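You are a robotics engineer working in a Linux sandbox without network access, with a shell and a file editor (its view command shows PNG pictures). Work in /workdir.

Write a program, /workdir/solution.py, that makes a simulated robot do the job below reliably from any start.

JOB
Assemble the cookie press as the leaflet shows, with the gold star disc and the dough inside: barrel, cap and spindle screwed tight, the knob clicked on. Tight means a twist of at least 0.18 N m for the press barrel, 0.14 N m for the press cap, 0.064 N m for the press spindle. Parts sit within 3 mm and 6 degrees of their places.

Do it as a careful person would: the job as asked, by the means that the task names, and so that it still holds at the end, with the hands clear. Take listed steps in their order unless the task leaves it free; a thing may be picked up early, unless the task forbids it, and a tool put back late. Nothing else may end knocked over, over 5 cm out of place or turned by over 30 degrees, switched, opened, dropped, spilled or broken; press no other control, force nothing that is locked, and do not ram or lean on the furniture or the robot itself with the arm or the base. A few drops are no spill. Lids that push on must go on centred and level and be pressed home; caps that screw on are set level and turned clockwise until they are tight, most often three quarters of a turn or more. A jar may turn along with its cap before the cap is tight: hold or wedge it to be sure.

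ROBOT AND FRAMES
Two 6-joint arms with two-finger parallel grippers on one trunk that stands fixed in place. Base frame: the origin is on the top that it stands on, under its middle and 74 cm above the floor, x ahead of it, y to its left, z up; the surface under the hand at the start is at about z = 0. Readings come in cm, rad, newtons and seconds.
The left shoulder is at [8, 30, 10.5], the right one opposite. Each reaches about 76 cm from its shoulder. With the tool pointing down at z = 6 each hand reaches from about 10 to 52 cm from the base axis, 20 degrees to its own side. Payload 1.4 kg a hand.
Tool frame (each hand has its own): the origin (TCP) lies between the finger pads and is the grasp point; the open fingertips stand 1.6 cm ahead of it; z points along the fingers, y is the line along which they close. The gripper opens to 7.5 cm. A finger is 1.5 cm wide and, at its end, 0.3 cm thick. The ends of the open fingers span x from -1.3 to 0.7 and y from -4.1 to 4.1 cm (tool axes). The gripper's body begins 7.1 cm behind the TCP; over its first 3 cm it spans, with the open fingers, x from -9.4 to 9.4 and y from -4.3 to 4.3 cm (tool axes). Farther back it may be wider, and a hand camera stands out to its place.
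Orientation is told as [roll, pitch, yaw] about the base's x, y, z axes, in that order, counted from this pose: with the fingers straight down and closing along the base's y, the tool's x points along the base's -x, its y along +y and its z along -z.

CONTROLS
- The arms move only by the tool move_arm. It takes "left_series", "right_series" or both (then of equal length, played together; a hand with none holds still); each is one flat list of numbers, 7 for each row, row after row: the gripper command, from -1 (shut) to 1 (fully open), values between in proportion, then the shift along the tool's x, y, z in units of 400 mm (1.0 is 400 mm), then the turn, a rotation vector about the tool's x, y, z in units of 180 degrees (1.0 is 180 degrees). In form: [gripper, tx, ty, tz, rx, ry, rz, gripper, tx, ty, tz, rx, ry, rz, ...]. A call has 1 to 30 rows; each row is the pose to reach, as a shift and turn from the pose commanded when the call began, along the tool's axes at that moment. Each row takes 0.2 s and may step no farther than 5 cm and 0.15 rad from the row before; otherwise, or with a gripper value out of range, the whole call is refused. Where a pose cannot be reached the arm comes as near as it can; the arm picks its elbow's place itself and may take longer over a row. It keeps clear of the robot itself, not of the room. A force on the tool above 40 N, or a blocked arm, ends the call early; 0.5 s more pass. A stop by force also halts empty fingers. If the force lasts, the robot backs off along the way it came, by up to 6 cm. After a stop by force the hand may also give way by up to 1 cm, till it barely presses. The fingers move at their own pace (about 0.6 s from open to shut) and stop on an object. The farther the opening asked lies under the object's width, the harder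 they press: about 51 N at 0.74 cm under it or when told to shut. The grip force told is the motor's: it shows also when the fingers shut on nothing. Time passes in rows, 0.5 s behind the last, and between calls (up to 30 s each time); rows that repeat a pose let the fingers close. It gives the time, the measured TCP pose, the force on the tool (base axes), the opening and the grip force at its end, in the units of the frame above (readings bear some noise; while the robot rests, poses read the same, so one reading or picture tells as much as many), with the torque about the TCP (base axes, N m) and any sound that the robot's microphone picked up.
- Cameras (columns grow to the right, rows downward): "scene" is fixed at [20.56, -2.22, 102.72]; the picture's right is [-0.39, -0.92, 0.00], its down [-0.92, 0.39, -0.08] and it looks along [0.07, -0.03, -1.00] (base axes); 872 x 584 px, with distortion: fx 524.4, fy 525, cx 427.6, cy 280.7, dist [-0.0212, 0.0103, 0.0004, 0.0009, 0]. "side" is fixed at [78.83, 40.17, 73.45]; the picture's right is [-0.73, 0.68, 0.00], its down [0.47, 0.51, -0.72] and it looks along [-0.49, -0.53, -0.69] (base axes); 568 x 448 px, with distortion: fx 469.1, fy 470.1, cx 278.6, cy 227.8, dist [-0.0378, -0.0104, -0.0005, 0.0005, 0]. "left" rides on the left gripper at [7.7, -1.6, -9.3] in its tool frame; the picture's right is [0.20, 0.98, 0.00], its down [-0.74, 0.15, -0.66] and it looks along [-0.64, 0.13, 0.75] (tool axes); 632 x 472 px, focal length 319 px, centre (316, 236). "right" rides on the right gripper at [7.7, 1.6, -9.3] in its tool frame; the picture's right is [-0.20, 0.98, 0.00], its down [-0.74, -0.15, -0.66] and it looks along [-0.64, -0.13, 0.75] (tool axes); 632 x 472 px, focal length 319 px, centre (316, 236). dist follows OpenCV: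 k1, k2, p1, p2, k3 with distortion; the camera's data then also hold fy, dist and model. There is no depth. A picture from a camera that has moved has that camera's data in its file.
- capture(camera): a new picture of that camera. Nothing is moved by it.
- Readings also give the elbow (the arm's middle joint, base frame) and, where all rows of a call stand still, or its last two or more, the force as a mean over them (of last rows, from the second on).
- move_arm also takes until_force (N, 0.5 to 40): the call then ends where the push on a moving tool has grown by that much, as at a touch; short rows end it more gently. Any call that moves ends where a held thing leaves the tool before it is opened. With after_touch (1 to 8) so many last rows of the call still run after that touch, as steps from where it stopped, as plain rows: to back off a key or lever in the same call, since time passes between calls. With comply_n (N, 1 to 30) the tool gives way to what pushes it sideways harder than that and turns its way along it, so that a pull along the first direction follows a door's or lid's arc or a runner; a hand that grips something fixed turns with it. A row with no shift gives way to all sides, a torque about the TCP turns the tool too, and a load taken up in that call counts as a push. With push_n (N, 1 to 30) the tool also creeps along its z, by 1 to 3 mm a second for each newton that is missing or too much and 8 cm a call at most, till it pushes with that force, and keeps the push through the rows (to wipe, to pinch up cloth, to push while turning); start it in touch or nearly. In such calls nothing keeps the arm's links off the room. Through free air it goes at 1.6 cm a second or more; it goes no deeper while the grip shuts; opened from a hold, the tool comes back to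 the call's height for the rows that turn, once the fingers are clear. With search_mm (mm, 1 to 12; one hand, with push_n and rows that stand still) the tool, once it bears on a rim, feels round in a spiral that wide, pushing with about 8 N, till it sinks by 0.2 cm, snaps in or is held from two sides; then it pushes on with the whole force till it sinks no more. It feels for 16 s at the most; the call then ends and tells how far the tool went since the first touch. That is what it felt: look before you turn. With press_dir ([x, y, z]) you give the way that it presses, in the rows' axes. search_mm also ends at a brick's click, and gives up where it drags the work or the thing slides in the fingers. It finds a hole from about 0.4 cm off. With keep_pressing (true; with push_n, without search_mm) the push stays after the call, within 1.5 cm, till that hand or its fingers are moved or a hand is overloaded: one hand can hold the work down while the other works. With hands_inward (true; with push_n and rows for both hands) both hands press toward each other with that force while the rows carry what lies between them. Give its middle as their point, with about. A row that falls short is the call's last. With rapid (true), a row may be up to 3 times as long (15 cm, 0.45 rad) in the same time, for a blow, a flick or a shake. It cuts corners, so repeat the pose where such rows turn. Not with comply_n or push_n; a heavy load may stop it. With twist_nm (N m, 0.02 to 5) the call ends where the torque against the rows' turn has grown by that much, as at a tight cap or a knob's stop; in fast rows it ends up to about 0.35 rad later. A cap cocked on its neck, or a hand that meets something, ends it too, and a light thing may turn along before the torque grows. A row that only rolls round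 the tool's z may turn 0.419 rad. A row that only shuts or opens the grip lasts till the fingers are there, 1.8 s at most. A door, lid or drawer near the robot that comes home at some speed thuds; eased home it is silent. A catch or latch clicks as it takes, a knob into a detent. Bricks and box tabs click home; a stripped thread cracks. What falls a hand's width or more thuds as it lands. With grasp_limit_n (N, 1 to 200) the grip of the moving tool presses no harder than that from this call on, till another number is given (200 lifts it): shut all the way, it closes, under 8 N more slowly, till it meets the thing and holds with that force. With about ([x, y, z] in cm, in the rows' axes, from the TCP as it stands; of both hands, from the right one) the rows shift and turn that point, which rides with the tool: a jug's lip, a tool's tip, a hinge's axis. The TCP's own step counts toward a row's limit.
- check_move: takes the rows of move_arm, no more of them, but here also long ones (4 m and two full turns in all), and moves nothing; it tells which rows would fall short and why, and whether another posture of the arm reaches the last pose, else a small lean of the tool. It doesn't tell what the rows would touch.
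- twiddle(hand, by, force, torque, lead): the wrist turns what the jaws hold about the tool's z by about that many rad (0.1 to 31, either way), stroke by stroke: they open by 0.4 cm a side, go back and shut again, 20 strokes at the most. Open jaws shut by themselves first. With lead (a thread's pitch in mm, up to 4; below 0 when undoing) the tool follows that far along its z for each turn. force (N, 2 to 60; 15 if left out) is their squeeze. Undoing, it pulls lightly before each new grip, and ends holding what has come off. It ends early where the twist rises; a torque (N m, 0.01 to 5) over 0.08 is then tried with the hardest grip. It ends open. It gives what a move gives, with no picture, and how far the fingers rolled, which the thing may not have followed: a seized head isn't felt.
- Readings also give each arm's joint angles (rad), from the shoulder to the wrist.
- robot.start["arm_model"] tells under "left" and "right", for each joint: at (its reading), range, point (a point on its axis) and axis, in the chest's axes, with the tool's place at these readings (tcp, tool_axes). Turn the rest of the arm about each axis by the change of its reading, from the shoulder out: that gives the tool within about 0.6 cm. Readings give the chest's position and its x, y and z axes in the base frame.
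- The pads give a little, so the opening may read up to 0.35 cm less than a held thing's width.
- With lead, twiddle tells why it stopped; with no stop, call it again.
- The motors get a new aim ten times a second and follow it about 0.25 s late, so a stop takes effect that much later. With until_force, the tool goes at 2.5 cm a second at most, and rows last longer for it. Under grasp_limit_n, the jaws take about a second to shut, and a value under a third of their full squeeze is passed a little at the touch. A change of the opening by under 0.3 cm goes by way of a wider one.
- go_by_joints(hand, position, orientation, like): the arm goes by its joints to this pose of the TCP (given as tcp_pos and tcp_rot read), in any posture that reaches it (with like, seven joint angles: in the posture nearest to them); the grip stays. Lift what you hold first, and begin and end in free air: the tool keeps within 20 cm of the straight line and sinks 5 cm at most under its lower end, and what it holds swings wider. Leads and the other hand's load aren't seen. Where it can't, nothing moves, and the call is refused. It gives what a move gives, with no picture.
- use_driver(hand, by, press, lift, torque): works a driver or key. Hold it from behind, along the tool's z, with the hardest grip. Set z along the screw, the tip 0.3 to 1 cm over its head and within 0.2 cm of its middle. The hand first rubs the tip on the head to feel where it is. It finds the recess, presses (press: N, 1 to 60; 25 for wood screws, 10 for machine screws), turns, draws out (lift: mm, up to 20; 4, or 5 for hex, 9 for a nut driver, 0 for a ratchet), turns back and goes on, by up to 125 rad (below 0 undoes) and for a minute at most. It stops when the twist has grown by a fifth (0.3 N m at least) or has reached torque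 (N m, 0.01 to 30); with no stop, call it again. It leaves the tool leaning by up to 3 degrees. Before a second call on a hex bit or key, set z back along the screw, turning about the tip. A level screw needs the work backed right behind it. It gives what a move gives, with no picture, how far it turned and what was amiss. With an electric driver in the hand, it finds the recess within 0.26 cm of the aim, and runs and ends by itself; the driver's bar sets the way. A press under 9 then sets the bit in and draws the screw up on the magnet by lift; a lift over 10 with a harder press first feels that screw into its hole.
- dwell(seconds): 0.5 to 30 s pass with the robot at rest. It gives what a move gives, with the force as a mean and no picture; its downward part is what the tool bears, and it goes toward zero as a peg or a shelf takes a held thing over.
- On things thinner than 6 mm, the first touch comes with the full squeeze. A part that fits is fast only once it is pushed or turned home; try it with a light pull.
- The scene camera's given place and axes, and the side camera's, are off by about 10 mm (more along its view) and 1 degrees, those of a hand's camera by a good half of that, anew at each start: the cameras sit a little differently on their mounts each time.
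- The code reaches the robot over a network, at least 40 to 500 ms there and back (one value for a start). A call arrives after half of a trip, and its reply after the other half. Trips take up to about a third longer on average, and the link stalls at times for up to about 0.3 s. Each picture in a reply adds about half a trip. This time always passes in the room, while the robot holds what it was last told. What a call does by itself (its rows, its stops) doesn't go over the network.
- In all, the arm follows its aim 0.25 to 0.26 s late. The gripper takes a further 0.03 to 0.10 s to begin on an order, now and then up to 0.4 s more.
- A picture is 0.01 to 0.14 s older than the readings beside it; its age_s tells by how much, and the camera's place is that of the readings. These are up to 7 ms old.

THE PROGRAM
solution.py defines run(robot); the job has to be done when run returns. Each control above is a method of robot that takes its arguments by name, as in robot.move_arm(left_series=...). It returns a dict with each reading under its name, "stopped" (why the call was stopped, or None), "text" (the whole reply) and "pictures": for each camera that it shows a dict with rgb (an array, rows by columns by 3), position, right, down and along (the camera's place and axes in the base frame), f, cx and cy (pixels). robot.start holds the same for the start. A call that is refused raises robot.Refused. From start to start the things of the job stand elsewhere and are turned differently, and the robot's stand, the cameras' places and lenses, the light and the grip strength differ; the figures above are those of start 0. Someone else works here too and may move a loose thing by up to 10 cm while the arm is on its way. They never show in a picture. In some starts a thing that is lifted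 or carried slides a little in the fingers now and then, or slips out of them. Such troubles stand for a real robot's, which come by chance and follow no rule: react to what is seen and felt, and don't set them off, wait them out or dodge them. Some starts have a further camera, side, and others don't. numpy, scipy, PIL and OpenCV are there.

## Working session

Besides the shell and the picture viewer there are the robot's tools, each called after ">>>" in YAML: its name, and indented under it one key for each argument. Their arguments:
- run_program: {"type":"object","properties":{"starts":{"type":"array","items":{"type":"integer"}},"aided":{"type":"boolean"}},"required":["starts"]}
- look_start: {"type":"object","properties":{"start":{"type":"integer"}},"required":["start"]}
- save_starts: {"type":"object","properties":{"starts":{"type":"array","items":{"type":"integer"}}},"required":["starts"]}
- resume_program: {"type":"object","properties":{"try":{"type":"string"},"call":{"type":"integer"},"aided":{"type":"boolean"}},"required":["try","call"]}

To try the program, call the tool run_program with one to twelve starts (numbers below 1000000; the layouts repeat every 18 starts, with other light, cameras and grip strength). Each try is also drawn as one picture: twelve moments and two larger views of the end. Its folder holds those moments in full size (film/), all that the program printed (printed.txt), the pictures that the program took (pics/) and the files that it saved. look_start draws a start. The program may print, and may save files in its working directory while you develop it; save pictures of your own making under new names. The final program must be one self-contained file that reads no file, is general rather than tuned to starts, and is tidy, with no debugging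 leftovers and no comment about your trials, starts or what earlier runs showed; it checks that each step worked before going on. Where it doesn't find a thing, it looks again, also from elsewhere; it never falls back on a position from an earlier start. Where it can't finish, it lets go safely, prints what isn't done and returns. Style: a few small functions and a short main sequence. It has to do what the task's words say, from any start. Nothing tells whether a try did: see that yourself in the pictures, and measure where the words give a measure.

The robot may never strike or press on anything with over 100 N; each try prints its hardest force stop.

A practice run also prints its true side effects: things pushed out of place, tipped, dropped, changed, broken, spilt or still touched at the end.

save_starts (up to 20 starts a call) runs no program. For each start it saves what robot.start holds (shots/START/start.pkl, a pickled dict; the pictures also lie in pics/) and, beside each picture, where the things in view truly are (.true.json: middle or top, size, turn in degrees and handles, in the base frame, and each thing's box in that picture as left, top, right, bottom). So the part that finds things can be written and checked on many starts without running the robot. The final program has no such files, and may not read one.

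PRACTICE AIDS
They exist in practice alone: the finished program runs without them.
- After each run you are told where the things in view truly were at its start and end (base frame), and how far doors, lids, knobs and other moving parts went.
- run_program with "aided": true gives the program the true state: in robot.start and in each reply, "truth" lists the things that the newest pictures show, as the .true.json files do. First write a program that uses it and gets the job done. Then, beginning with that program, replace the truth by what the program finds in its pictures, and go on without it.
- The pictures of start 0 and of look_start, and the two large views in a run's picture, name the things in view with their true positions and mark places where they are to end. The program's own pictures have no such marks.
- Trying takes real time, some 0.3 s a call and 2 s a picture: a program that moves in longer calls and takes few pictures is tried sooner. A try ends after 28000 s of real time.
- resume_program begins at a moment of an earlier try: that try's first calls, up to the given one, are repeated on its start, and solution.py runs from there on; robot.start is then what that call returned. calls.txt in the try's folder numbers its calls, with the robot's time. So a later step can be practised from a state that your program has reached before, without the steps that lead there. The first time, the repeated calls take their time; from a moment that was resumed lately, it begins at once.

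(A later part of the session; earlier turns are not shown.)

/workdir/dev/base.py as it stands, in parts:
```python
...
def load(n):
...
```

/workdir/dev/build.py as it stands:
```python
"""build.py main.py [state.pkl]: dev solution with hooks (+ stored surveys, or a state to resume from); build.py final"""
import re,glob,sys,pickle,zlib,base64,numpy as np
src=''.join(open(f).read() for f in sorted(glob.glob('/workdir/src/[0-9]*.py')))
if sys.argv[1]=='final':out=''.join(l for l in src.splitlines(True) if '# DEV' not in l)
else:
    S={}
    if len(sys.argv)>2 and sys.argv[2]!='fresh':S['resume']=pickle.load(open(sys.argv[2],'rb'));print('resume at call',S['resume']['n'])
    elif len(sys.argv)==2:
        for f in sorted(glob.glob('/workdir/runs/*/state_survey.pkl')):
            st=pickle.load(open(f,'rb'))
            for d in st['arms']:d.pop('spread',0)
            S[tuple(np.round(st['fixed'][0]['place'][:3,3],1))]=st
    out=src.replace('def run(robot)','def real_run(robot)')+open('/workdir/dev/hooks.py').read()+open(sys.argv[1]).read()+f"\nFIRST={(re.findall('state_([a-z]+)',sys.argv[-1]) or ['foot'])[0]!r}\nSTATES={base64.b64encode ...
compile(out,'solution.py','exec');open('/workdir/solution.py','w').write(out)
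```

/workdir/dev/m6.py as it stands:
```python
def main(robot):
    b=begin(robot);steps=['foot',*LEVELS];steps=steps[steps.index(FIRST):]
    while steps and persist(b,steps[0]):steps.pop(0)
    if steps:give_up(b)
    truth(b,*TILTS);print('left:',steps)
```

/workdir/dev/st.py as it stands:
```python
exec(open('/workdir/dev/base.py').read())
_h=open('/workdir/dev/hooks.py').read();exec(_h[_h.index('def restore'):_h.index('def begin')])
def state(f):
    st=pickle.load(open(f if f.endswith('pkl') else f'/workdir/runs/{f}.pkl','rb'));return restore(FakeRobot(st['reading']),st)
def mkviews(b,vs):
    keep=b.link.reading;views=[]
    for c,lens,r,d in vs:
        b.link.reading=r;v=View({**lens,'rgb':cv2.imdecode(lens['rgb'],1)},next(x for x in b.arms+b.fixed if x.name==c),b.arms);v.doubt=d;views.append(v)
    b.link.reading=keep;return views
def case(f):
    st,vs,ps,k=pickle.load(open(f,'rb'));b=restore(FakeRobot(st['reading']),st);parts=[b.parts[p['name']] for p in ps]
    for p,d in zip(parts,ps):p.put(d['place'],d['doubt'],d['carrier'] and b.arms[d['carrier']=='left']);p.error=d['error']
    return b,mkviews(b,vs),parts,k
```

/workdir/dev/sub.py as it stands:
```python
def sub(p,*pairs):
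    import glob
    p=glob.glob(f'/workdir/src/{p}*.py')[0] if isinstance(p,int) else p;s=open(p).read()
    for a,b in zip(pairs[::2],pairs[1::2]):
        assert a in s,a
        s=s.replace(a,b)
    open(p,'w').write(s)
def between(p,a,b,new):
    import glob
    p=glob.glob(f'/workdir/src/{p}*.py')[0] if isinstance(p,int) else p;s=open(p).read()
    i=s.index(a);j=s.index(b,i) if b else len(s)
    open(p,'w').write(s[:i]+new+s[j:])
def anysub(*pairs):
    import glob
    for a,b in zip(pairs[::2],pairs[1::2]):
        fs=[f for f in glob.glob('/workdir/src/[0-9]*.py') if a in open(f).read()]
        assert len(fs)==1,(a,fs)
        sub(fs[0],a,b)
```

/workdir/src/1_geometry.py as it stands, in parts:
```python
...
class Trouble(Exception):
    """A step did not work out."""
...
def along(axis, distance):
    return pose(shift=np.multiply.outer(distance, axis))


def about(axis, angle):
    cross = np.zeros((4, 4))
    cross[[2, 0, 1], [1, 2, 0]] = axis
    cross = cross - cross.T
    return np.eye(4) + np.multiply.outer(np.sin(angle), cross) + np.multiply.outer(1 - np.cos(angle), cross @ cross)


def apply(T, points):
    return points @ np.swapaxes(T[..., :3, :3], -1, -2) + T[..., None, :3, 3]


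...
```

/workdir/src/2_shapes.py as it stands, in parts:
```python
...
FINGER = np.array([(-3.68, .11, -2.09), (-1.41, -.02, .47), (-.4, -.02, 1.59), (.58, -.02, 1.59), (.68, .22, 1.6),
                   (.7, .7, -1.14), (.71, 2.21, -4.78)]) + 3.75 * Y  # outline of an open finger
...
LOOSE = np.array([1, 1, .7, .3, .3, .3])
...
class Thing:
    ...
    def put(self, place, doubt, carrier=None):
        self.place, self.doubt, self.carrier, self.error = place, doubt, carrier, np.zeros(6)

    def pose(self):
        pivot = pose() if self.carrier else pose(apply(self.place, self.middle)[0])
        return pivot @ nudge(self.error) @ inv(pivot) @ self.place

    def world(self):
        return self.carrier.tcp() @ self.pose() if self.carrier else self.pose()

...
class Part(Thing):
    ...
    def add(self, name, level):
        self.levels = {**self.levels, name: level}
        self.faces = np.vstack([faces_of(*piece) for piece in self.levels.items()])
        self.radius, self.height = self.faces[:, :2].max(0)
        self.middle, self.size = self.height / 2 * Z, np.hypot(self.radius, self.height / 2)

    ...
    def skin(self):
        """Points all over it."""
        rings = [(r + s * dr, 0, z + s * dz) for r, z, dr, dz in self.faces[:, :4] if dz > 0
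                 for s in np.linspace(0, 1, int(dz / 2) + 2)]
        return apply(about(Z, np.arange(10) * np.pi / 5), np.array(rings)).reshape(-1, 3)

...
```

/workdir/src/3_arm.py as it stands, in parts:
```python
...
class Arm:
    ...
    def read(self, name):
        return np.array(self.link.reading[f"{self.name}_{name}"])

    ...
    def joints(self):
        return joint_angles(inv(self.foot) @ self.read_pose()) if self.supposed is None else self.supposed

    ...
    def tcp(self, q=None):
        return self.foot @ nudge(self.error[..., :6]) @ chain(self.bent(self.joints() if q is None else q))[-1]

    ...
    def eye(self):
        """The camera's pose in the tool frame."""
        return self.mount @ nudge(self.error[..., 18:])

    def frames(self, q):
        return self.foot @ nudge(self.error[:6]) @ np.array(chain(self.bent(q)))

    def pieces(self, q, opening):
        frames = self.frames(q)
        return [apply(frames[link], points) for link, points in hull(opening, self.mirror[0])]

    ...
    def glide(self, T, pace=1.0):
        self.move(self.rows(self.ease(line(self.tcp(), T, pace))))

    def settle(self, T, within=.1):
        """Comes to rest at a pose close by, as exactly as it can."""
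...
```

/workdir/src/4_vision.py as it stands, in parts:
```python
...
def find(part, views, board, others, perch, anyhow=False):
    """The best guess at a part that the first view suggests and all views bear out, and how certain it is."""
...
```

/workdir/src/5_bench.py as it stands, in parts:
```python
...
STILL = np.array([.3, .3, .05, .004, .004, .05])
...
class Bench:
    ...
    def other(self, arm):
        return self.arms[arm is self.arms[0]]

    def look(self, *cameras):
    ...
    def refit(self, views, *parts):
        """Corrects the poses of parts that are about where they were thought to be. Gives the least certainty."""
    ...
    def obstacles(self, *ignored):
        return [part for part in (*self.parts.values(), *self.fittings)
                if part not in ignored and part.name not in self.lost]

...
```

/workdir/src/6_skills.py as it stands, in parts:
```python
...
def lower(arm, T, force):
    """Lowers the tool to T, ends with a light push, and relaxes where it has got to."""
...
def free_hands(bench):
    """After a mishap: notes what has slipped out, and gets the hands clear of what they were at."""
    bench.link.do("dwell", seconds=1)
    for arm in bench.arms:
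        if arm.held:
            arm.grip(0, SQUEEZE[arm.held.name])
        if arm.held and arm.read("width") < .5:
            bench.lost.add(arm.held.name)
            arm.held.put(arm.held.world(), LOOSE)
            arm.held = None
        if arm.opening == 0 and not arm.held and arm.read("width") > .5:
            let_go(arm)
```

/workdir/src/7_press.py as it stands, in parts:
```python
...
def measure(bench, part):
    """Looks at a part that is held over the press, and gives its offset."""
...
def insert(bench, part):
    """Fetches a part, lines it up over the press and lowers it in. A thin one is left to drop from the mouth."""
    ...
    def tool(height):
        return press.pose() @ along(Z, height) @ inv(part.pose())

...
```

```bash
cd /workdir && cat > dev/t25.py <<'E'
import pickle,numpy as np
from numpy.linalg import norm
np.set_printoptions(precision=2,suppress=True,linewidth=200)
R=pickle.load(open('/tmp/c36.pkl','rb'))+pickle.load(open('/tmp/c40.pkl','rb'))
H={'disc':.3,'seal':.3,'barrel':5.5,'dough':4,'piston':1.5,'cap':1.5,'spindle':4.2,'knob':1.4}
def err(c,name):return np.sqrt(norm(c['e'][:2])**2+(c['e'][2]-.05)**2/2+(np.radians(c['dt'])*max(H[name],2))**2)
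rules={'first':lambda c:-c['b'],'cur':lambda c:c['agr'].mean()-.02*c['b']+min(c['cert'])/2,
'mv.1':lambda c:c['agr'].mean()-.02*c['b']+min(c['cert'])/2-.1*c['move'],
'mv.3':lambda c:c['agr'].mean()-.02*c['b']+min(c['cert'])/2-.3*c['move']**2,
'cert':lambda c:c['agr'].mean()-.02*c['b']+min(c['cert'])}
for name in H:
    S=[r for r in R if r[2]==name];o=[]
    for k,f in rules.items():
        e=np.array([err(max(r[3],key=f),name) for r in S]);o.append(f'{k} {e.mean():.3f}/{(e>.3).sum()}')
    e=np.array([min(err(c,name) for c in r[3]) for r in S]);print(name,len(S),*o,f'oracle {e.mean():.3f}/{(e>.3).sum()}')
for r in R:
    if err(max(r[3],key=rules['cur']),r[2])>.3:
        print(r[0][1:3],r[0][-2:],r[1],r[2],np.array(r[3][0]['shows']),r[3][0]['own'],*[f"| {err(c,r[2]):.2f} {c['agr'][:,0]} c{c['cert'][0]:.2f} mv{c['move']:.2f}" for c in r[3]])
E
python3 dev/t25.py | sed 's/0\././g;s/  */ /g'
```

```text
disc 45 first .196/8 cur .159/4 mv.1 .157/4 mv.3 .158/4 cert .158/4 oracle .146/4
seal 45 first .074/0 cur .069/0 mv.1 .069/0 mv.3 .069/0 cert .069/0 oracle .068/0
barrel 63 first .128/1 cur .123/0 mv.1 .123/0 mv.3 .123/0 cert .124/0 oracle .120/0
dough 61 first .106/4 cur .111/5 mv.1 .106/4 mv.3 .106/4 cert .119/6 oracle .103/4
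piston 70 first .131/3 cur .107/0 mv.1 .107/0 mv.3 .107/0 cert .107/0 oracle .093/0
cap 56 first .094/1 cur .081/0 mv.1 .081/0 mv.3 .081/0 cert .081/0 oracle .080/0
spindle 89 first .194/16 cur .158/11 mv.1 .163/12 mv.3 .163/12 cert .159/11 oracle .143/8
knob 62 first .160/3 cur .149/1 mv.1 .149/1 mv.3 .148/0 cert .149/1 oracle .138/0
36 18 434 dough [1. .67] [True, False] | .43 [.64 .54] c.87 mv.01 | .43 [.64 .54] c.87 mv.01 | .43 [.63 .54] c.87 mv.01
36 22 972 knob [1. .26] [True, False] | .25 [.47 .36] c.67 mv.20 | .32 [.48 .4 ] c.68 mv.27 | .32 [.47 .4 ] c.68 mv.27
36 23 779 spindle [1. .67] [True, False] | .22 [.71 .14] c.70 mv.07 | .49 [.59 .68] c.87 mv.26 | .49 [.59 .68] c.88 mv.27
36 24 707 spindle [.37 .93] [False, True] | .42 [.15 .6 ] c.70 mv.09 | .30 [.6 .59] c.83 mv.31 | .31 [.6 .58] c.83 mv.23
36 24 715 spindle [.48 .85] [False, True] | .29 [.45 .57] c.79 mv.16 | .31 [.46 .57] c.78 mv.18 | .31 [.46 .57] c.78 mv.17
36 25 373 dough [.78 .89] [False, True] | .46 [.81 .64] c.92 mv.12 | .46 [.82 .64] c.91 mv.13 | .46 [.82 .64] c.91 mv.13
40 27 838 spindle [.37 .63] [False, True] | 1.27 [.66 .63] c.88 mv.06 | 1.21 [.65 .65] c.85 mv.11 | 1.21 [.65 .65] c.85 mv.11
40 29 427 dough [.96 .67] [True, False] | .31 [.77 .73] c.93 mv.02 | .31 [.77 .73] c.93 mv.02 | .31 [.77 .73] c.94 mv.02
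40 30 113 disc [.11 1. ] [False, True] | .32 [.44 .66] c.58 mv.07 | .71 [.26 .66] c.53 mv.47 | .73 [.29 .65] c.59 mv.45
40 30 119 disc [.33 1. ] [False, True] | .56 [.17 .62] c.41 mv.13 | 1.02 [.19 .49] c.35 mv.43 | 1.10 [.22 .41] c.32 mv.56
40 30 126 disc [.3 1. ] [False, True] | .53 [.19 .66] c.42 mv.09 | .87 [.15 .55] c.32 mv.31 | 1.24 [.33 .38] c.36 mv.78
40 30 131 disc [.3 1. ] [False, True] | .45 [.26 .68] c.46 mv.07 | .75 [.13 .58] c.33 mv.28 | 1.01 [.18 .5 ] c.31 mv.58
40 31 482 dough [.63 .67] [True, False] | .44 [.71 .7 ] c.65 mv.02 | .44 [.7 .7] c.65 mv.02 | .44 [.71 .7 ] c.64 mv.02
40 31 490 dough [.59 .67] [True, False] | .15 [.68 .66] c.56 mv.03 | .46 [.62 .59] c.68 mv.71 | .45 [.64 .59] c.68 mv.70
40 31 882 spindle [.67 .48] [True, False] | .36 [.54 .63] c.67 mv.08 | .31 [.46 .59] c.62 mv.35 | .34 [.53 .63] c.69 mv.11
40 31 896 spindle [.78 .48] [True, False] | .30 [.53 .65] c.68 mv.07 | .30 [.53 .65] c.68 mv.07 | .67 [.46 .28] c.45 mv.64
40 31 911 spindle [.7 .52] [True, False] | .30 [.54 .68] c.64 mv.07 | .22 [.55 .6 ] c.64 mv.24 | .21 [.55 .61] c.65 mv.24
40 31 928 spindle [1. .78] [True, False] | .49 [.55 .21] c.47 mv.07 | .43 [.51 .64] c.71 mv.39 | .42 [.51 .64] c.72 mv.39
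40 34 719 spindle [1. .67] [True, False] | .39 [.65 .57] c.71 mv.12 | .38 [.65 .57] c.71 mv.11 | .39 [.66 .57] c.71 mv.10
40 34 727 spindle [.81 .67] [True, False] | .39 [.62 .58] c.70 mv.18 | .37 [.61 .58] c.70 mv.16 | .39 [.63 .58] c.71 mv.18
40 34 750 spindle [.89 .67] [True, False] | .81 [.61 .59] c.71 mv.09 | .80 [.6 .6] c.72 mv.10 | .81 [.6 .59] c.72 mv.10
```

```bash
cd /workdir && python3 - <<'E'
import re,glob,collections
D=collections.defaultdict(list);P=collections.defaultdict(list);M=collections.defaultdict(list);S=collections.defaultdict(list)
for f in sorted(glob.glob('runs/0[34]*/notes.txt')):
    t=open(f).read()
    for m in re.finditer(r'close_on (\w+) \w+ \S+ lean \S+ h (\S+).*?\n(?:.*fits.*\n)?.*? refit (\S+) ',t):D[m[1]+m[2]].append(float(m[3]))
    for m in re.finditer(r'\]  width .*?\n(?:.*fits.*\n)?.*? refit (\S+) (\w+)',t):P[m[2]].append(float(m[1]))
    for m in re.finditer(r'refit (\S+) (\w+).*\n.*measure',t):M[m[2]].append(float(m[1]))
    for m in re.finditer(r'seat (\w+) \[.*?\] \[(.*?)\]',t):S[m[1]].append(max(map(float,m[2].split())))
for n,X in ('before',D),('held',P),('measure',M),('seat',S):
    print(n)
    for k,v in X.items():print('  ',k,len(v),sorted(v)[:9])
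E
cat > dev/t20.py <<'E'
exec(open('/workdir/dev/st.py').read())
b=state('/workdir/runs/040_start19/state_cap0.pkl')
L={n:(c,k,r) for n,c,k,r in pickle.load(open('/workdir/runs/040_start19/log.pkl','rb'))}
a=b.arms[0]
for n in 528,529:
    b.link.reading=L[n][2];q=a.joints()[None];fr=a.frames(q);P=a.pieces(q,7.5);print(q,a.tcp()[:3].T,a.read('width'))
    for frame, length, radius in (fr[0] @ along(X, -1.5), 10.5, 6.5), (fr[1], 26.4, 5.5):
        print([round(float(norm((p:=apply(inv(frame),h))-np.clip(p*Z,-length,0),axis=2).min()-radius),1) for h in P[:9]])
E
python3 dev/t20.py; grep -l "robot's body" runs/*/notes.txt
```

```text
before
   cap2.50 8 [1.09, 1.15, 1.16, 1.23, 1.4, 1.41, 1.45, 1.48]
   foot1 44 [0.93, 0.94, 0.96, 0.96, 0.97, 0.98, 0.98, 0.99, 1.02]
   foot2.40 109 [-0.18, -0.16, -0.11, -0.1, -0.08, -0.08, 0.73, 0.77, 0.81]
   disc0.17 47 [-0.05, -0.04, 0.65, 0.69, 0.71, 0.71, 0.71, 0.72, 0.72]
   seal0.20 37 [0.8, 1.0, 1.04, 1.05, 1.06, 1.07, 1.08, 1.09, 1.09]
   barrel9.70 24 [0.83, 0.83, 0.92, 0.99, 1.0, 1.03, 1.03, 1.04, 1.04]
   foot9.70 47 [0.79, 0.8, 0.8, 0.81, 0.82, 0.85, 0.86, 0.86, 0.86]
   dough7.10 28 [0.3, 0.35, 0.55, 0.59, 0.64, 0.65, 0.66, 0.67, 0.68]
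   piston2.55 23 [-0.1, 0.21, 0.44, 0.69, 0.7, 0.72, 0.83, 0.84, 0.85]
   cap1 22 [-0.11, -0.08, 0.91, 0.93, 0.95, 1.0, 1.02, 1.03, 1.03]
   spindle6.50 20 [0.77, 0.84, 0.87, 0.88, 0.89, 0.93, 0.98, 0.99, 1.0]
   foot6.50 41 [-0.05, 0.27, 0.3, 0.33, 0.41, 0.48, 0.51, 0.55, 0.56]
   knob1.70 24 [0.68, 0.86, 0.87, 0.88, 0.92, 0.96, 0.97, 0.99, 1.02]
   spindle3.80 7 [0.86, 0.97, 0.98, 1.0, 1.01, 1.02, 1.13]
   piston0.70 2 [0.78, 0.84]
   barrel6.50 1 [1.23]
   disc0.30 2 [0.62, 0.72]
   seal0.30 4 [1.1, 1.24, 1.36, 1.43]
   foot1.70 2 [0.76, 1.11]
held
   cap 26 [0.54, 0.58, 0.62, 0.64, 0.64, 0.68, 0.74, 0.74, 0.77]
   foot 169 [0.24, 0.3, 0.31, 0.32, 0.36, 0.36, 0.4, 0.41, 0.43]
   disc 47 [0.36, 0.36, 0.38, 0.39, 0.39, 0.4, 0.4, 0.4, 0.41]
   seal 40 [0.47, 0.62, 0.63, 0.64, 0.64, 0.65, 0.66, 0.67, 0.68]
   barrel 25 [0.44, 0.46, 0.46, 0.8, 0.89, 0.92, 0.93, 0.95, 0.96]
   dough 25 [0.41, 0.42, 0.48, 0.5, 0.56, 0.58, 0.59, 0.6, 0.61]
   piston 23 [0.4, 0.47, 0.48, 0.53, 0.56, 0.58, 0.6, 0.62, 0.67]
   spindle 24 [0.62, 0.69, 0.69, 0.69, 0.7, 0.7, 0.71, 0.71, 0.72]
   knob 24 [0.38, 0.44, 0.48, 0.5, 0.55, 0.55, 0.61, 0.63, 0.63]
measure
   cap 92 [0.36, 0.46, 0.48, 0.48, 0.48, 0.5, 0.52, 0.54, 0.55]
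   disc 129 [0.28, 0.28, 0.3, 0.35, 0.35, 0.38, 0.4, 0.4, 0.41]
   seal 109 [0.45, 0.45, 0.46, 0.49, 0.49, 0.5, 0.51, 0.51, 0.51]
   barrel 102 [0.4, 0.45, 0.47, 0.47, 0.52, 0.54, 0.56, 0.56, 0.58]
   foot 63 [0.24, 0.28, 0.3, 0.36, 0.36, 0.37, 0.4, 0.43, 0.43]
   dough 92 [0.45, 0.47, 0.55, 0.55, 0.59, 0.6, 0.61, 0.65, 0.66]
   piston 93 [0.23, 0.24, 0.28, 0.31, 0.31, 0.33, 0.36, 0.38, 0.42]
   spindle 110 [0.47, 0.51, 0.51, 0.52, 0.53, 0.54, 0.56, 0.56, 0.58]
   knob 96 [0.45, 0.48, 0.49, 0.51, 0.52, 0.55, 0.56, 0.56, 0.58]
seat
   dough 23 [0.33, 0.41, 0.42, 0.48, 0.49, 0.5, 0.5, 0.51, 0.56]
   piston 22 [0.51, 0.57, 0.67, 0.69, 0.72, 0.75, 0.76, 0.76, 0.77]
   cap 44 [1.03, 1.12, 1.13, 1.16, 1.18, 1.19, 1.2, 1.2, 1.2]
   spindle 42 [0.13, 0.63, 0.85, 0.87, 0.88, 0.93, 0.95, 0.97, 0.97]
   knob 20 [1.4, 1.41, 1.42, 1.42, 1.42, 1.42, 1.42, 1.43, 1.43]
   disc 37 [0.43, 0.56, 0.67, 0.74, 1.31, 1.32, 1.33, 1.33, 1.34]
   seal 34 [0.79, 0.9, 0.93, 0.94, 0.95, 0.99, 1.0, 1.02, 1.04]
   barrel 44 [0.97, 1.0, 1.0, 1.01, 1.02, 1.04, 1.06, 1.07, 1.07]
[[ 1.28  0.03  0.53 -0.11 -0.28  0.67]] [[  0.34  -0.8    0.5 ]
 [ -0.92  -0.39   0.  ]
 [  0.19  -0.46  -0.87]
 [ 16.24 -20.49   4.53]] 7.43
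[5.3, 6.1, 2.4, 10.1, 2.3, 10.4, 2.6, 7.4, 10.2]
[3.5, 3.5, 3.5, 11.1, 2.0, 10.8, 2.1, 6.8, 9.0]
[[ 1.24  0.04  0.62 -0.22 -0.3   0.72]] [[  0.34  -0.8    0.49]
 [ -0.92  -0.39  -0.01]
 [  0.2   -0.45  -0.87]
 [ 16.9  -21.49   2.52]] 7.43
[4.4, 4.9, 2.1, 10.2, 1.7, 10.4, 1.8, 6.5, 8.9]
[3.5, 3.5, 4.6, 11.7, 1.6, 10.9, 1.7, 6.0, 8.1]
runs/035_start19/notes.txt
runs/040_start19/notes.txt
```

```bash
cd /workdir && grep -B2 -A6 "refit 0.21 piston" runs/0[34]*/notes.txt | grep -v "^runs[^ ]*-  " | cut -c1-190 | head -12; grep "piston middle" -o runs/036_start21/*.txt | head -1; python3 - <<'E'
import sys;sys.path.insert(0,'dev')
from sub import *
anysub('''        return [part for part in (*self.parts.values(), *self.fittings)
                if part not in ignored and part.name not in self.lost]
''','''        """What to keep clear of. A lost part may yet be where it was last seen."""
        return [part for part in (*self.parts.values(), *self.fittings) if part not in ignored]

    def known(self):
        return [part for name, part in self.parts.items() if name not in self.lost]
''',
'things = [self.board, *self.obstacles(), ','things = [self.board, *self.known(), ',
'''            part, known = self.parts[name], [p for n, p in self.parts.items() if n not in self.lost]
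            merit, guess = max((find(part, views, self.board, known, perch, anyhow)''','''            part = self.parts[name]
            merit, guess = max((find(part, views, self.board, self.known(), perch, anyhow)''',
'guess.skin()), self.obstacles()).min()','guess.skin()), self.obstacles(part)).min()',
'''        before, others = [part.pose() for part in parts], [p for n, p in self.parts.items() if n not in self.lost]
        others = [other for other in others if other.name not in [part.name for part in parts]] + list(parts)
        fits = []
''','''        before, fits = [part.pose() for part in parts], []
        others = [other for other in self.known() if other.name not in [part.name for part in parts]] + list(parts)
        standing = STILL if len(parts) == 1 else FACING
''','else LOOSE / 5 if aslant else STILL, part.carrier)','else LOOSE / 5 if aslant else standing, part.carrier)',
'HELD = np.array([.4,','FACING = np.array([.3, .3, .3, .004, .004, .05])  # measured against a held part, it takes on the arm\'s error\nHELD = np.array([.4,',
'10.5, 6.5), (frames[1]','10.5, 8), (frames[1]',
'about(X, -.25) @ about(Y, aside) @ inv(arm.eye())','about(X, -.25 - .4 * abs(aside))\n        poses = poses @ about(Y, aside) @ inv(arm.eye())',
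'''    if bench.refit(bench.look(arm), part) < .3:
        bench.lost |=''','''    if bench.refit(bench.look(arm), part) < .15:
        bench.lost |=''',
'''part) < .25 or arm.read("width")''','''part) < .2 or arm.read("width")''',
'bench.refit(views, part, press) < .2:','bench.refit(views, part, press) < .18:',
'{"disc": .85, "seal": .6}.get(name, .3)','{"disc": .9, "seal": .6, "dough": .2}.get(name, .3)')
between(7,'    measure(bench, part)\n    for attempt','def check_seat','''    measure(bench, part)
    for attempt in range(7):
        fingertips = apply(inv(part.pose()), FINGER * [1, 0, 1])[:, 2].min()
        arm.settle(tool(press.height + max(.45, .3 - fingertips * (level > press.height))), .08)
        off, seen, tilt = measure(bench, part)
        if (off < .08 + .02 * attempt or off < .25 and seen < press.height) and tilt < .05 + .02 * attempt:
            if level > press.height:
                return
            lower(arm, tool(entry), 1)
            off, seen, _ = measure(bench, part)
            if seen < entry + .25 and (off < (.15 if part.name == "cap" else .3) or level < entry):
                return lower(arm, tool(level), 0) if level < entry else None
            arm.glide(along(Z, .8) @ arm.tcp(), .2)
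    raise Trouble(f"the {part.name} does not go in")


''')
E
(OMP_NUM_THREADS=1 timeout 560 python3 dev/reh.py 0 1 2 3 4 5 6 7 8 > /tmp/r1.txt 2>&1 &) ; OMP_NUM_THREADS=1 timeout 560 python3 dev/reh.py 9 10 11 12 13 14 15 16 17 > /tmp/r2.txt 2>&1; sleep 25; cat /tmp/r1.txt /tmp/r2.txt | sed 's/ [lr][-0-9]*\/-[0-9.]* [lr][-0-9]*\/0.0//g' | cut -c1-420
```

```text
runs/036_start21/notes.txt-[488 1445s] close_on piston right 1.51 lean 15.00 h 2.55 [21.83  8.82  1.59]
runs/036_start21/notes.txt-[493 1452s] fits [0.49 0.19 0.48 0.21 0.47 0.21]
runs/036_start21/notes.txt:[493 1452s] refit 0.21 piston [-0.19  0.1  -0.02] ax [-0. -0.  0.]
runs/036_start21/notes.txt-[493 1452s]  width 3.34 miss [ 0.42 -0.04 -5.23] bias [ 1.76 -5.   -2.95 -5.   -0.9  -2.  ]
runs/036_start21/notes.txt-[493 1452s] TROUBLE piston the piston is not where I saw it
L 0 57s |foot r-0/0.5 [18. -2.] |disc l-0/1.0 |seal l-0/1.3 |barr l25/0.7 l80/3.8 |doug r25/1.8 |pist r25/1.7 |cap r15/2.1 l75/3.4 |spin r-65/4.4 l70/3.1 |knob l35/1.5
L 1 60s |foot r-0/0.5 [ 27. -11.] |disc l20/1.6 |seal l20/1.7 |barr l25/0.7 l80/3.0 |doug r25/1.9 |pist r15/1.6 |cap r-30/2.9 l80/3.1 |spin r-95/5.2 l95/2.7 l70/2.8 |knob l50/1.8
L 2 45s |foot r-0/0.6 [33. -3.] |disc l10/1.4 |seal l10/1.3 |barr l25/0.6 r80/3.3 |doug r25/2.0 |pist r25/1.7 |cap r-30/3.1 l80/3.1 |spin r-65/2.7 l70/2.7 |knob r35/1.6
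L 3 63s |foot r-0/0.4 [ 21. -12.] |disc l10/1.4 |seal l10/1.4 |barr r95/4.3 r-50/2.2 l80/3.1 |doug r25/1.8 |pist r15/1.5 |cap r15/2.9 l80/3.5 |spin r65/2.6 l70/3.7 |knob l35/1.6
L 4 48s |foot r-0/0.4 [21. -9.] |disc l-0/1.1 |seal l-0/1.3 |barr l25/0.6 l80/3.5 |doug r25/1.8 |pist r15/1.5 |cap r15/2.2 l80/3.5 |spin l95/3.3 l70/3.2 |knob r50/2.3
L 5 40s |foot r15/0.9 [37. -3.] |disc l10/1.6 |seal l10/1.6 |barr r80/4.2 l80/3.6 |doug r80/3.0 |pist r25/1.7 |cap r-30/2.8 l80/3.6 |spin r65/2.2 l70/3.5 |knob r180/4.6 Hl50/3.1
L 6 46s |foot r-0/0.5 [21.  1.] |disc l-0/0.9 |seal l-0/1.5 |barr l25/0.6 l80/3.6 |doug r25/1.9 |pist r15/1.5 |cap r25/2.2 l75/3.3 |spin l50/2.0 l70/2.9 |knob l35/1.8
L 7 51s |foot r-0/0.5 [20. -4.] |disc l-0/1.0 |seal l10/1.4 |barr l25/0.6 l80/3.2 |doug l25/1.8 |pist r15/1.5 |cap r15/2.6 l80/3.3 |spin r80/4.7 l70/3.0 |knob l35/1.5
L 9 53s |foot r-0/0.5 [21.  1.] |disc l-0/1.0 |seal l-0/1.4 |barr r35/0.8 l80/3.6 |doug l25/1.9 |pist r15/1.5 |cap r15/2.1 l80/3.5 |spin r35/1.5 l70/2.9 |knob r35/1.5
L 10 44s |foot l-0/0.5 [21. -4.] |disc l-0/0.9 |seal l-0/1.1 |barr l15/0.6 l80/3.2 |doug r25/1.8 |pist r15/2.0 |cap r15/2.1 r75/3.4 |spin r35/1.4 l70/3.0 |knob l35/1.5
L 11 50s |foot r-0/0.5 [16. -3.] |disc l-0/1.0 |seal l10/1.4 |barr l25/0.6 l80/4.2 |doug r25/1.8 |pist r15/1.5 |cap r15/2.1 l75/3.6 |spin l35/0.8 r70/3.4 |knob r50/2.2
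L 12 47s |foot r-0/0.5 [20. -7.] |disc l-0/1.0 |seal l-0/1.2 |barr l25/0.6 l80/3.3 |doug l25/1.8 |pist r15/1.6 |cap r15/2.1 l75/3.4 |spin r65/2.4 l70/3.1 |knob l35/2.4
L 13 59s |foot l15/1.0 [29.  4.] |disc l-0/1.0 |seal l-0/1.1 |barr l25/0.6 l80/3.3 |doug r85/3.4 r65/3.5 |pist r25/1.8 |cap r-30/3.3 l80/3.1 |spin r80/2.6 r70/2.7 |knob r35/1.6
L 14 48s |foot r-0/0.6 [33. -9.] |disc l20/1.7 |seal l20/1.7 |barr r25/0.6 r80/3.7 |doug r25/1.9 |pist r25/1.9 |cap r15/2.3 r80/3.5 |spin r35/0.8 l70/2.7 |knob r35/1.6
L 15 47s |foot r-0/0.5 [17.  1.] |disc l-0/1.0 |seal l-0/1.1 |barr l15/0.5 r75/3.6 |doug l25/1.8 |pist l15/1.5 |cap r15/2.1 r75/3.3 |spin r-50/2.6 r70/3.1 |knob r35/1.5
L 16 48s |foot l-0/0.7 [21.  0.] |disc l-0/1.0 |seal l10/1.3 |barr r35/0.8 l80/3.3 |doug l25/1.9 |pist r-30/1.9 |cap r-30/2.4 r75/3.3 |spin r95/3.1 l70/2.8 |knob l35/1.5
L 17 46s |foot r-0/0.5 [33. -3.] |disc l10/1.3 |seal l10/1.6 |barr l25/0.6 r80/3.7 |doug l-85/4.0 |pist r25/1.7 |cap r-30/2.8 l80/3.2 |spin r35/0.9 l70/2.7 |knob r35/1.7
```

```bash
cd /workdir && python3 - <<'E'
import sys;sys.path.insert(0,'dev')
from sub import *
anysub('''            bench.lost.add(arm.held.name)
            arm.held.put(arm.held.world(), LOOSE)
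''','''            bench.lost.add(arm.held.name)
            arm.held.put(pose(), LOOSE)
''')
E
rm -rf runs/03[0-5]_*/pics runs/03[789]_*/pics; df -h /workdir | tail -1; python3 dev/build.py dev/m6.py fresh
```

```text
/dev/vda        252G  6.5G   75G   8% /
```

>>> run_program:
  starts: [37,39,41,44,49,71,36,43]
  aided: true

```text
start 37: the program ran to its end; ended at 2008 s after 1038 calls; force stops 0; side effects: press spindle is still touched; picture: runs/041_start37/film.png
truly, at the start (base frame, cm): press foot ring middle [20.1, -8.6, 2.5], turned -56.0 degrees; star disc middle [25.7, 13.6, 2.8], turned -91.0 degrees; sealing ring middle [33.7, 12.0, 2.8], turned -91.0 degrees; dough roll middle [23.8, 2.8, 5.2], turned -5.0 degrees; press piston middle [43.6, -19.7, 2.8], turned 30.0 degrees; press barrel middle [43.9, 18.0, 6.7], turned 14.0 degrees; press cap middle [16.6, -22.6, 1.5], turned 95.0 degrees; press spindle middle [27.2, -36.2, 2.1], turned -48.0 degrees; press knob middle [40.0, 3.1, 2.6], turned 178.0 degrees; slit disc middle [25.8, 21.6, 2.8], turned -91.0 degrees; cookie press board middle [37.9, -1.6, 2.1], turned -91.0 degrees; leaflet middle [66.0, -2.8, 13.3], turned -90.0 degrees
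truly, at the end (base frame, cm): press foot ring middle [15.2, -29.9, 6.5], turned -171.0 degrees; press barrel middle [16.5, -30.0, 12.2], turned -38.0 degrees; press cap middle [17.8, -30.1, 17.9], turned -107.0 degrees; press spindle middle [19.0, -30.1, 23.2], turned 44.0 degrees; press knob middle [40.0, 3.1, 2.6], turned 178.0 degrees; slit disc middle [25.8, 21.6, 2.8], turned -91.0 degrees; cookie press board middle [37.9, -1.6, 2.1], turned -91.0 degrees
At the spindle: the right arm does not reach there.
At the spindle: the spindle does not go in.
At the spindle: I can't find the foot ring.
At the spindle: I can't find the foot ring.
At the spindle: I can't find the foot ring.
At the spindle: I can't find the foot ring.
At the spindle: the right arm has no clear way.
left: ['spindle', 'knob']
took 3071 cpu 428 MB 488

start 39: the program ran to its end; ended at 1965 s after 1090 calls; force stops 0; side effects: none; picture: runs/041_start39/film.png
truly, at the start (base frame, cm): press foot ring middle [21.4, -24.0, 1.7], turned -169.0 degrees; star disc middle [30.5, 13.2, 2.8], turned -90.0 degrees; sealing ring middle [38.5, 11.7, 2.8], turned -90.0 degrees; dough roll middle [33.7, -29.9, 5.2], turned -167.0 degrees; press piston middle [21.8, 8.7, 1.6], turned -39.0 degrees; press barrel middle [18.3, 1.5, 2.4], turned -92.0 degrees; press cap middle [25.2, -35.4, 2.2], turned -146.0 degrees; press spindle middle [33.4, -12.3, 2.1], turned 32.0 degrees; press knob middle [34.6, 2.6, 2.6], turned -36.0 degrees; slit disc middle [30.5, 21.2, 2.8], turned -90.0 degrees; cookie press board middle [43.0, -1.8, 2.1], turned -90.0 degrees; leaflet middle [70.4, -3.6, 13.3], turned -90.0 degrees
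truly, at the end (base frame, cm): press foot ring middle [21.4, -11.4, 1.7], turned -37.0 degrees; press barrel middle [21.4, -11.4, 7.5], turned 161.0 degrees; press cap middle [21.4, -11.4, 13.3], turned 94.0 degrees; press spindle middle [21.4, -11.4, 17.3], turned 149.0 degrees; press knob middle [21.4, -11.4, 21.9], turned -25.0 degrees; slit disc middle [30.5, 21.2, 2.8], turned -90.0 degrees; cookie press board middle [43.0, -1.8, 2.1], turned -90.0 degrees
At the piston: the piston does not sit in the fingers.
left: []
took 2653 cpu 244 MB 489

start 41: the program ran to its end; ended at 991 s after 379 calls; force stops 0; side effects: none; picture: runs/041_start41/film.png
truly, at the start (base frame, cm): press foot ring middle [36.3, 3.0, 2.9], turned -107.0 degrees; star disc middle [30.5, 13.2, 2.8], turned -90.0 degrees; sealing ring middle [38.5, 11.7, 2.8], turned -90.0 degrees; dough roll middle [21.1, -16.8, 1.9], turned 89.0 degrees; press piston middle [46.2, -33.2, 2.8], turned 10.0 degrees; press barrel middle [19.7, 0.1, 2.4], turned -91.0 degrees; press cap middle [35.6, -16.0, 2.7], turned -61.0 degrees; press spindle middle [38.5, -32.7, 2.1], turned 180.0 degrees; press knob middle [19.2, -35.6, 1.4], turned -100.0 degrees; slit disc middle [30.5, 21.2, 2.8], turned -90.0 degrees; cookie press board middle [43.0, -1.8, 2.1], turned -90.0 degrees; leaflet middle [71.0, -2.8, 13.3], turned -90.0 degrees
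truly, at the end (base frame, cm): press foot ring middle [22.6, -10.9, 3.2], turned -9.0 degrees; star disc middle [23.5, -1.0, 0.2], turned -67.0 degrees; sealing ring middle [38.5, 11.7, 2.8], turned -90.0 degrees; dough roll middle [21.1, -16.8, 1.9], turned 89.0 degrees; press piston middle [46.2, -33.2, 2.8], turned 10.0 degrees; press barrel middle [20.3, -5.7, 2.4], turned 79.0 degrees; press cap middle [35.6, -16.0, 2.7], turned -61.0 degrees; press spindle middle [38.5, -32.7, 2.1], turned 180.0 degrees; press knob middle [19.2, -35.6, 1.4], turned -100.0 degrees; slit disc middle [30.5, 21.2, 2.8], turned -90.0 degrees; cookie press board middle [43.0, -1.8, 2.1], turned -90.0 degrees
At the seal: I can't find the foot ring.
At the seal: I can't find the foot ring.
At the seal: I can't find the foot ring.
At the seal: I can't find the foot ring.
At the seal: I can't find the foot ring.
At the seal: I can't find the foot ring.
At the seal: I can't find the foot ring.
left: ['seal', 'barrel', 'dough', 'piston', 'cap', 'spindle', 'knob']
took 1592 cpu 477 MB 488

start 44: the program ran to its end; ended at 1862 s after 1031 calls; force stops 0; side effects: none; picture: runs/041_start44/film.png
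truly, at the start (base frame, cm): press foot ring middle [28.7, -6.3, 2.3], turned 78.0 degrees; star disc middle [35.5, 13.2, 2.8], turned -90.0 degrees; sealing ring middle [43.5, 11.7, 2.8], turned -90.0 degrees; dough roll middle [26.6, -20.8, 4.0], turned -117.0 degrees; press piston middle [30.8, 3.0, 2.3], turned 62.0 degrees; press barrel middle [40.3, 28.8, 6.7], turned -99.0 degrees; press cap middle [26.9, -29.3, 1.5], turned 145.0 degrees; press spindle middle [46.2, -27.0, 2.1], turned -111.0 degrees; press knob middle [49.8, -18.2, 2.6], turned -43.0 degrees; slit disc middle [35.5, 21.2, 2.8], turned -90.0 degrees; cookie press board middle [48.0, -1.8, 2.1], turned -90.0 degrees; leaflet middle [76.0, -2.8, 13.3], turned -90.0 degrees
truly, at the end (base frame, cm): press foot ring middle [19.9, -6.6, 1.7], turned 108.0 degrees; press barrel middle [19.9, -6.6, 7.5], turned 155.0 degrees; press cap middle [19.9, -6.6, 13.3], turned -125.0 degrees; press spindle middle [19.9, -6.6, 17.3], turned -156.0 degrees; press knob middle [19.9, -6.6, 21.9], turned -71.0 degrees; slit disc middle [35.5, 21.2, 2.8], turned -90.0 degrees
At the knob: the knob is not where I saw it.
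left: []
took 2479 cpu 233 MB 468

start 49: the program ran to its end; ended at 2026 s after 1065 calls; force stops 0; side effects: none; picture: runs/041_start49/film.png
truly, at the start (base frame, cm): press foot ring middle [41.1, 2.6, 2.9], turned -97.0 degrees; star disc middle [25.5, 13.2, 2.8], turned -90.0 degrees; sealing ring middle [33.5, 11.7, 2.8], turned -90.0 degrees; dough roll middle [16.3, 0.1, 1.8], turned -89.0 degrees; press piston middle [41.6, -10.8, 2.8], turned 178.0 degrees; press barrel middle [33.5, -7.1, 6.7], turned -137.0 degrees; press cap middle [15.8, -20.9, 1.5], turned -88.0 degrees; press spindle middle [34.5, -18.4, 2.1], turned 100.0 degrees; press knob middle [28.0, -37.5, 2.6], turned 180.0 degrees; slit disc middle [25.5, 21.2, 2.8], turned -90.0 degrees; cookie press board middle [38.0, -1.8, 2.1], turned -90.0 degrees; leaflet middle [65.6, -3.7, 13.3], turned -89.0 degrees
truly, at the end (base frame, cm): press foot ring middle [31.1, 4.0, 2.9], turned -1.0 degrees; press barrel middle [31.1, 4.0, 8.7], turned 133.0 degrees; press cap middle [31.1, 4.0, 14.5], turned 50.0 degrees; press spindle middle [31.1, 4.0, 18.5], turned -173.0 degrees; press knob middle [31.1, 4.0, 23.1], turned -63.0 degrees; slit disc middle [25.5, 21.2, 2.8], turned -90.0 degrees; cookie press board middle [38.0, -1.8, 2.1], turned -90.0 degrees
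left: []
took 2792 cpu 244 MB 466

start 71: the program ran to its end; ended at 2240 s after 1125 calls; force stops 0; side effects: none; picture: runs/041_start71/film.png
truly, at the start (base frame, cm): press foot ring middle [38.5, -11.2, 2.9], turned 90.0 degrees; star disc middle [30.5, 13.2, 2.8], turned -90.0 degrees; sealing ring middle [38.5, 11.7, 2.8], turned -90.0 degrees; dough roll middle [20.6, 4.8, 1.8], turned -89.0 degrees; press piston middle [30.2, -13.7, 2.8], turned -78.0 degrees; press barrel middle [47.1, 7.1, 6.7], turned -148.0 degrees; press cap middle [33.4, -37.0, 2.7], turned 68.0 degrees; press spindle middle [22.0, -4.4, 4.3], turned -37.0 degrees; press knob middle [42.6, -19.5, 2.6], turned -93.0 degrees; slit disc middle [30.5, 21.2, 2.8], turned -90.0 degrees; cookie press board middle [43.0, -1.8, 2.1], turned -90.0 degrees; leaflet middle [71.0, -2.8, 13.3], turned -90.0 degrees
truly, at the end (base frame, cm): press foot ring middle [34.6, -2.5, 2.9], turned -120.0 degrees; press barrel middle [34.6, -2.5, 8.7], turned 159.0 degrees; press cap middle [34.6, -2.5, 14.5], turned 118.0 degrees; press spindle middle [34.6, -2.5, 18.5], turned -88.0 degrees; press knob middle [34.6, -2.5, 23.1], turned -58.0 degrees; slit disc middle [30.5, 21.2, 2.8], turned -90.0 degrees; cookie press board middle [43.0, -1.8, 2.1], turned -90.0 degrees
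At the knob: the knob is not where I saw it.
left: []
took 2906 cpu 264 MB 488

start 36: the program ran to its end; ended at 1892 s after 1005 calls; force stops 0; side effects: none; picture: runs/041_start36/film.png
truly, at the start (base frame, cm): press foot ring middle [22.1, -13.2, 1.7], turned -160.0 degrees; star disc middle [30.5, 13.2, 2.8], turned -90.0 degrees; sealing ring middle [38.5, 11.7, 2.8], turned -90.0 degrees; dough roll middle [36.0, -18.3, 5.2], turned 89.0 degrees; press piston middle [47.1, -3.3, 2.8], turned -122.0 degrees; press barrel middle [46.6, 6.0, 6.7], turned -138.0 degrees; press cap middle [47.3, -13.4, 2.7], turned -4.0 degrees; press spindle middle [46.3, -25.1, 2.1], turned -44.0 degrees; press knob middle [32.6, -3.3, 2.6], turned 131.0 degrees; slit disc middle [30.5, 21.2, 2.8], turned -90.0 degrees; cookie press board middle [43.0, -1.8, 2.1], turned -90.0 degrees; leaflet middle [71.0, -4.3, 13.3], turned -91.0 degrees
truly, at the end (base frame, cm): press foot ring middle [16.2, -3.8, 1.7], turned 34.0 degrees; press barrel middle [16.2, -3.8, 7.5], turned 146.0 degrees; press cap middle [16.2, -3.8, 13.3], turned -2.0 degrees; press spindle middle [16.2, -3.8, 17.3], turned -169.0 degrees; press knob middle [16.2, -3.8, 21.9], turned 100.0 degrees; slit disc middle [30.5, 21.2, 2.8], turned -90.0 degrees; cookie press board middle [43.0, -1.8, 2.1], turned -90.0 degrees
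At the disc: the left arm was stopped: out of reach.
left: []
took 2440 cpu 252 MB 488

start 43: the program ran to its end; ended at 1829 s after 995 calls; force stops 0; side effects: none; picture: runs/041_start43/film.png
truly, at the start (base frame, cm): press foot ring middle [28.1, -8.2, 2.9], turned 84.0 degrees; star disc middle [30.5, 13.2, 2.8], turned -90.0 degrees; sealing ring middle [38.5, 11.7, 2.8], turned -90.0 degrees; dough roll middle [44.8, 6.8, 5.2], turned -23.0 degrees; press piston middle [34.0, 2.8, 2.8], turned -43.0 degrees; press barrel middle [45.9, 21.6, 6.7], turned 2.0 degrees; press cap middle [23.7, -30.8, 1.5], turned -123.0 degrees; press spindle middle [49.2, -19.2, 2.1], turned 164.0 degrees; press knob middle [42.0, -3.4, 2.6], turned -160.0 degrees; slit disc middle [30.5, 21.2, 2.8], turned -90.0 degrees; cookie press board middle [43.0, -1.8, 2.1], turned -90.0 degrees; leaflet middle [71.3, -4.9, 13.3], turned -91.0 degrees
truly, at the end (base frame, cm): press foot ring middle [19.8, -2.6, 1.7], turned -148.0 degrees; press barrel middle [19.8, -2.6, 7.5], turned -102.0 degrees; press cap middle [19.8, -2.6, 13.3], turned -48.0 degrees; press spindle middle [19.8, -2.6, 17.3], turned -158.0 degrees; press knob middle [19.8, -2.6, 21.9], turned -164.0 degrees; slit disc middle [30.5, 21.2, 2.8], turned -90.0 degrees
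left: []
took 2421 cpu 236 MB 492
```

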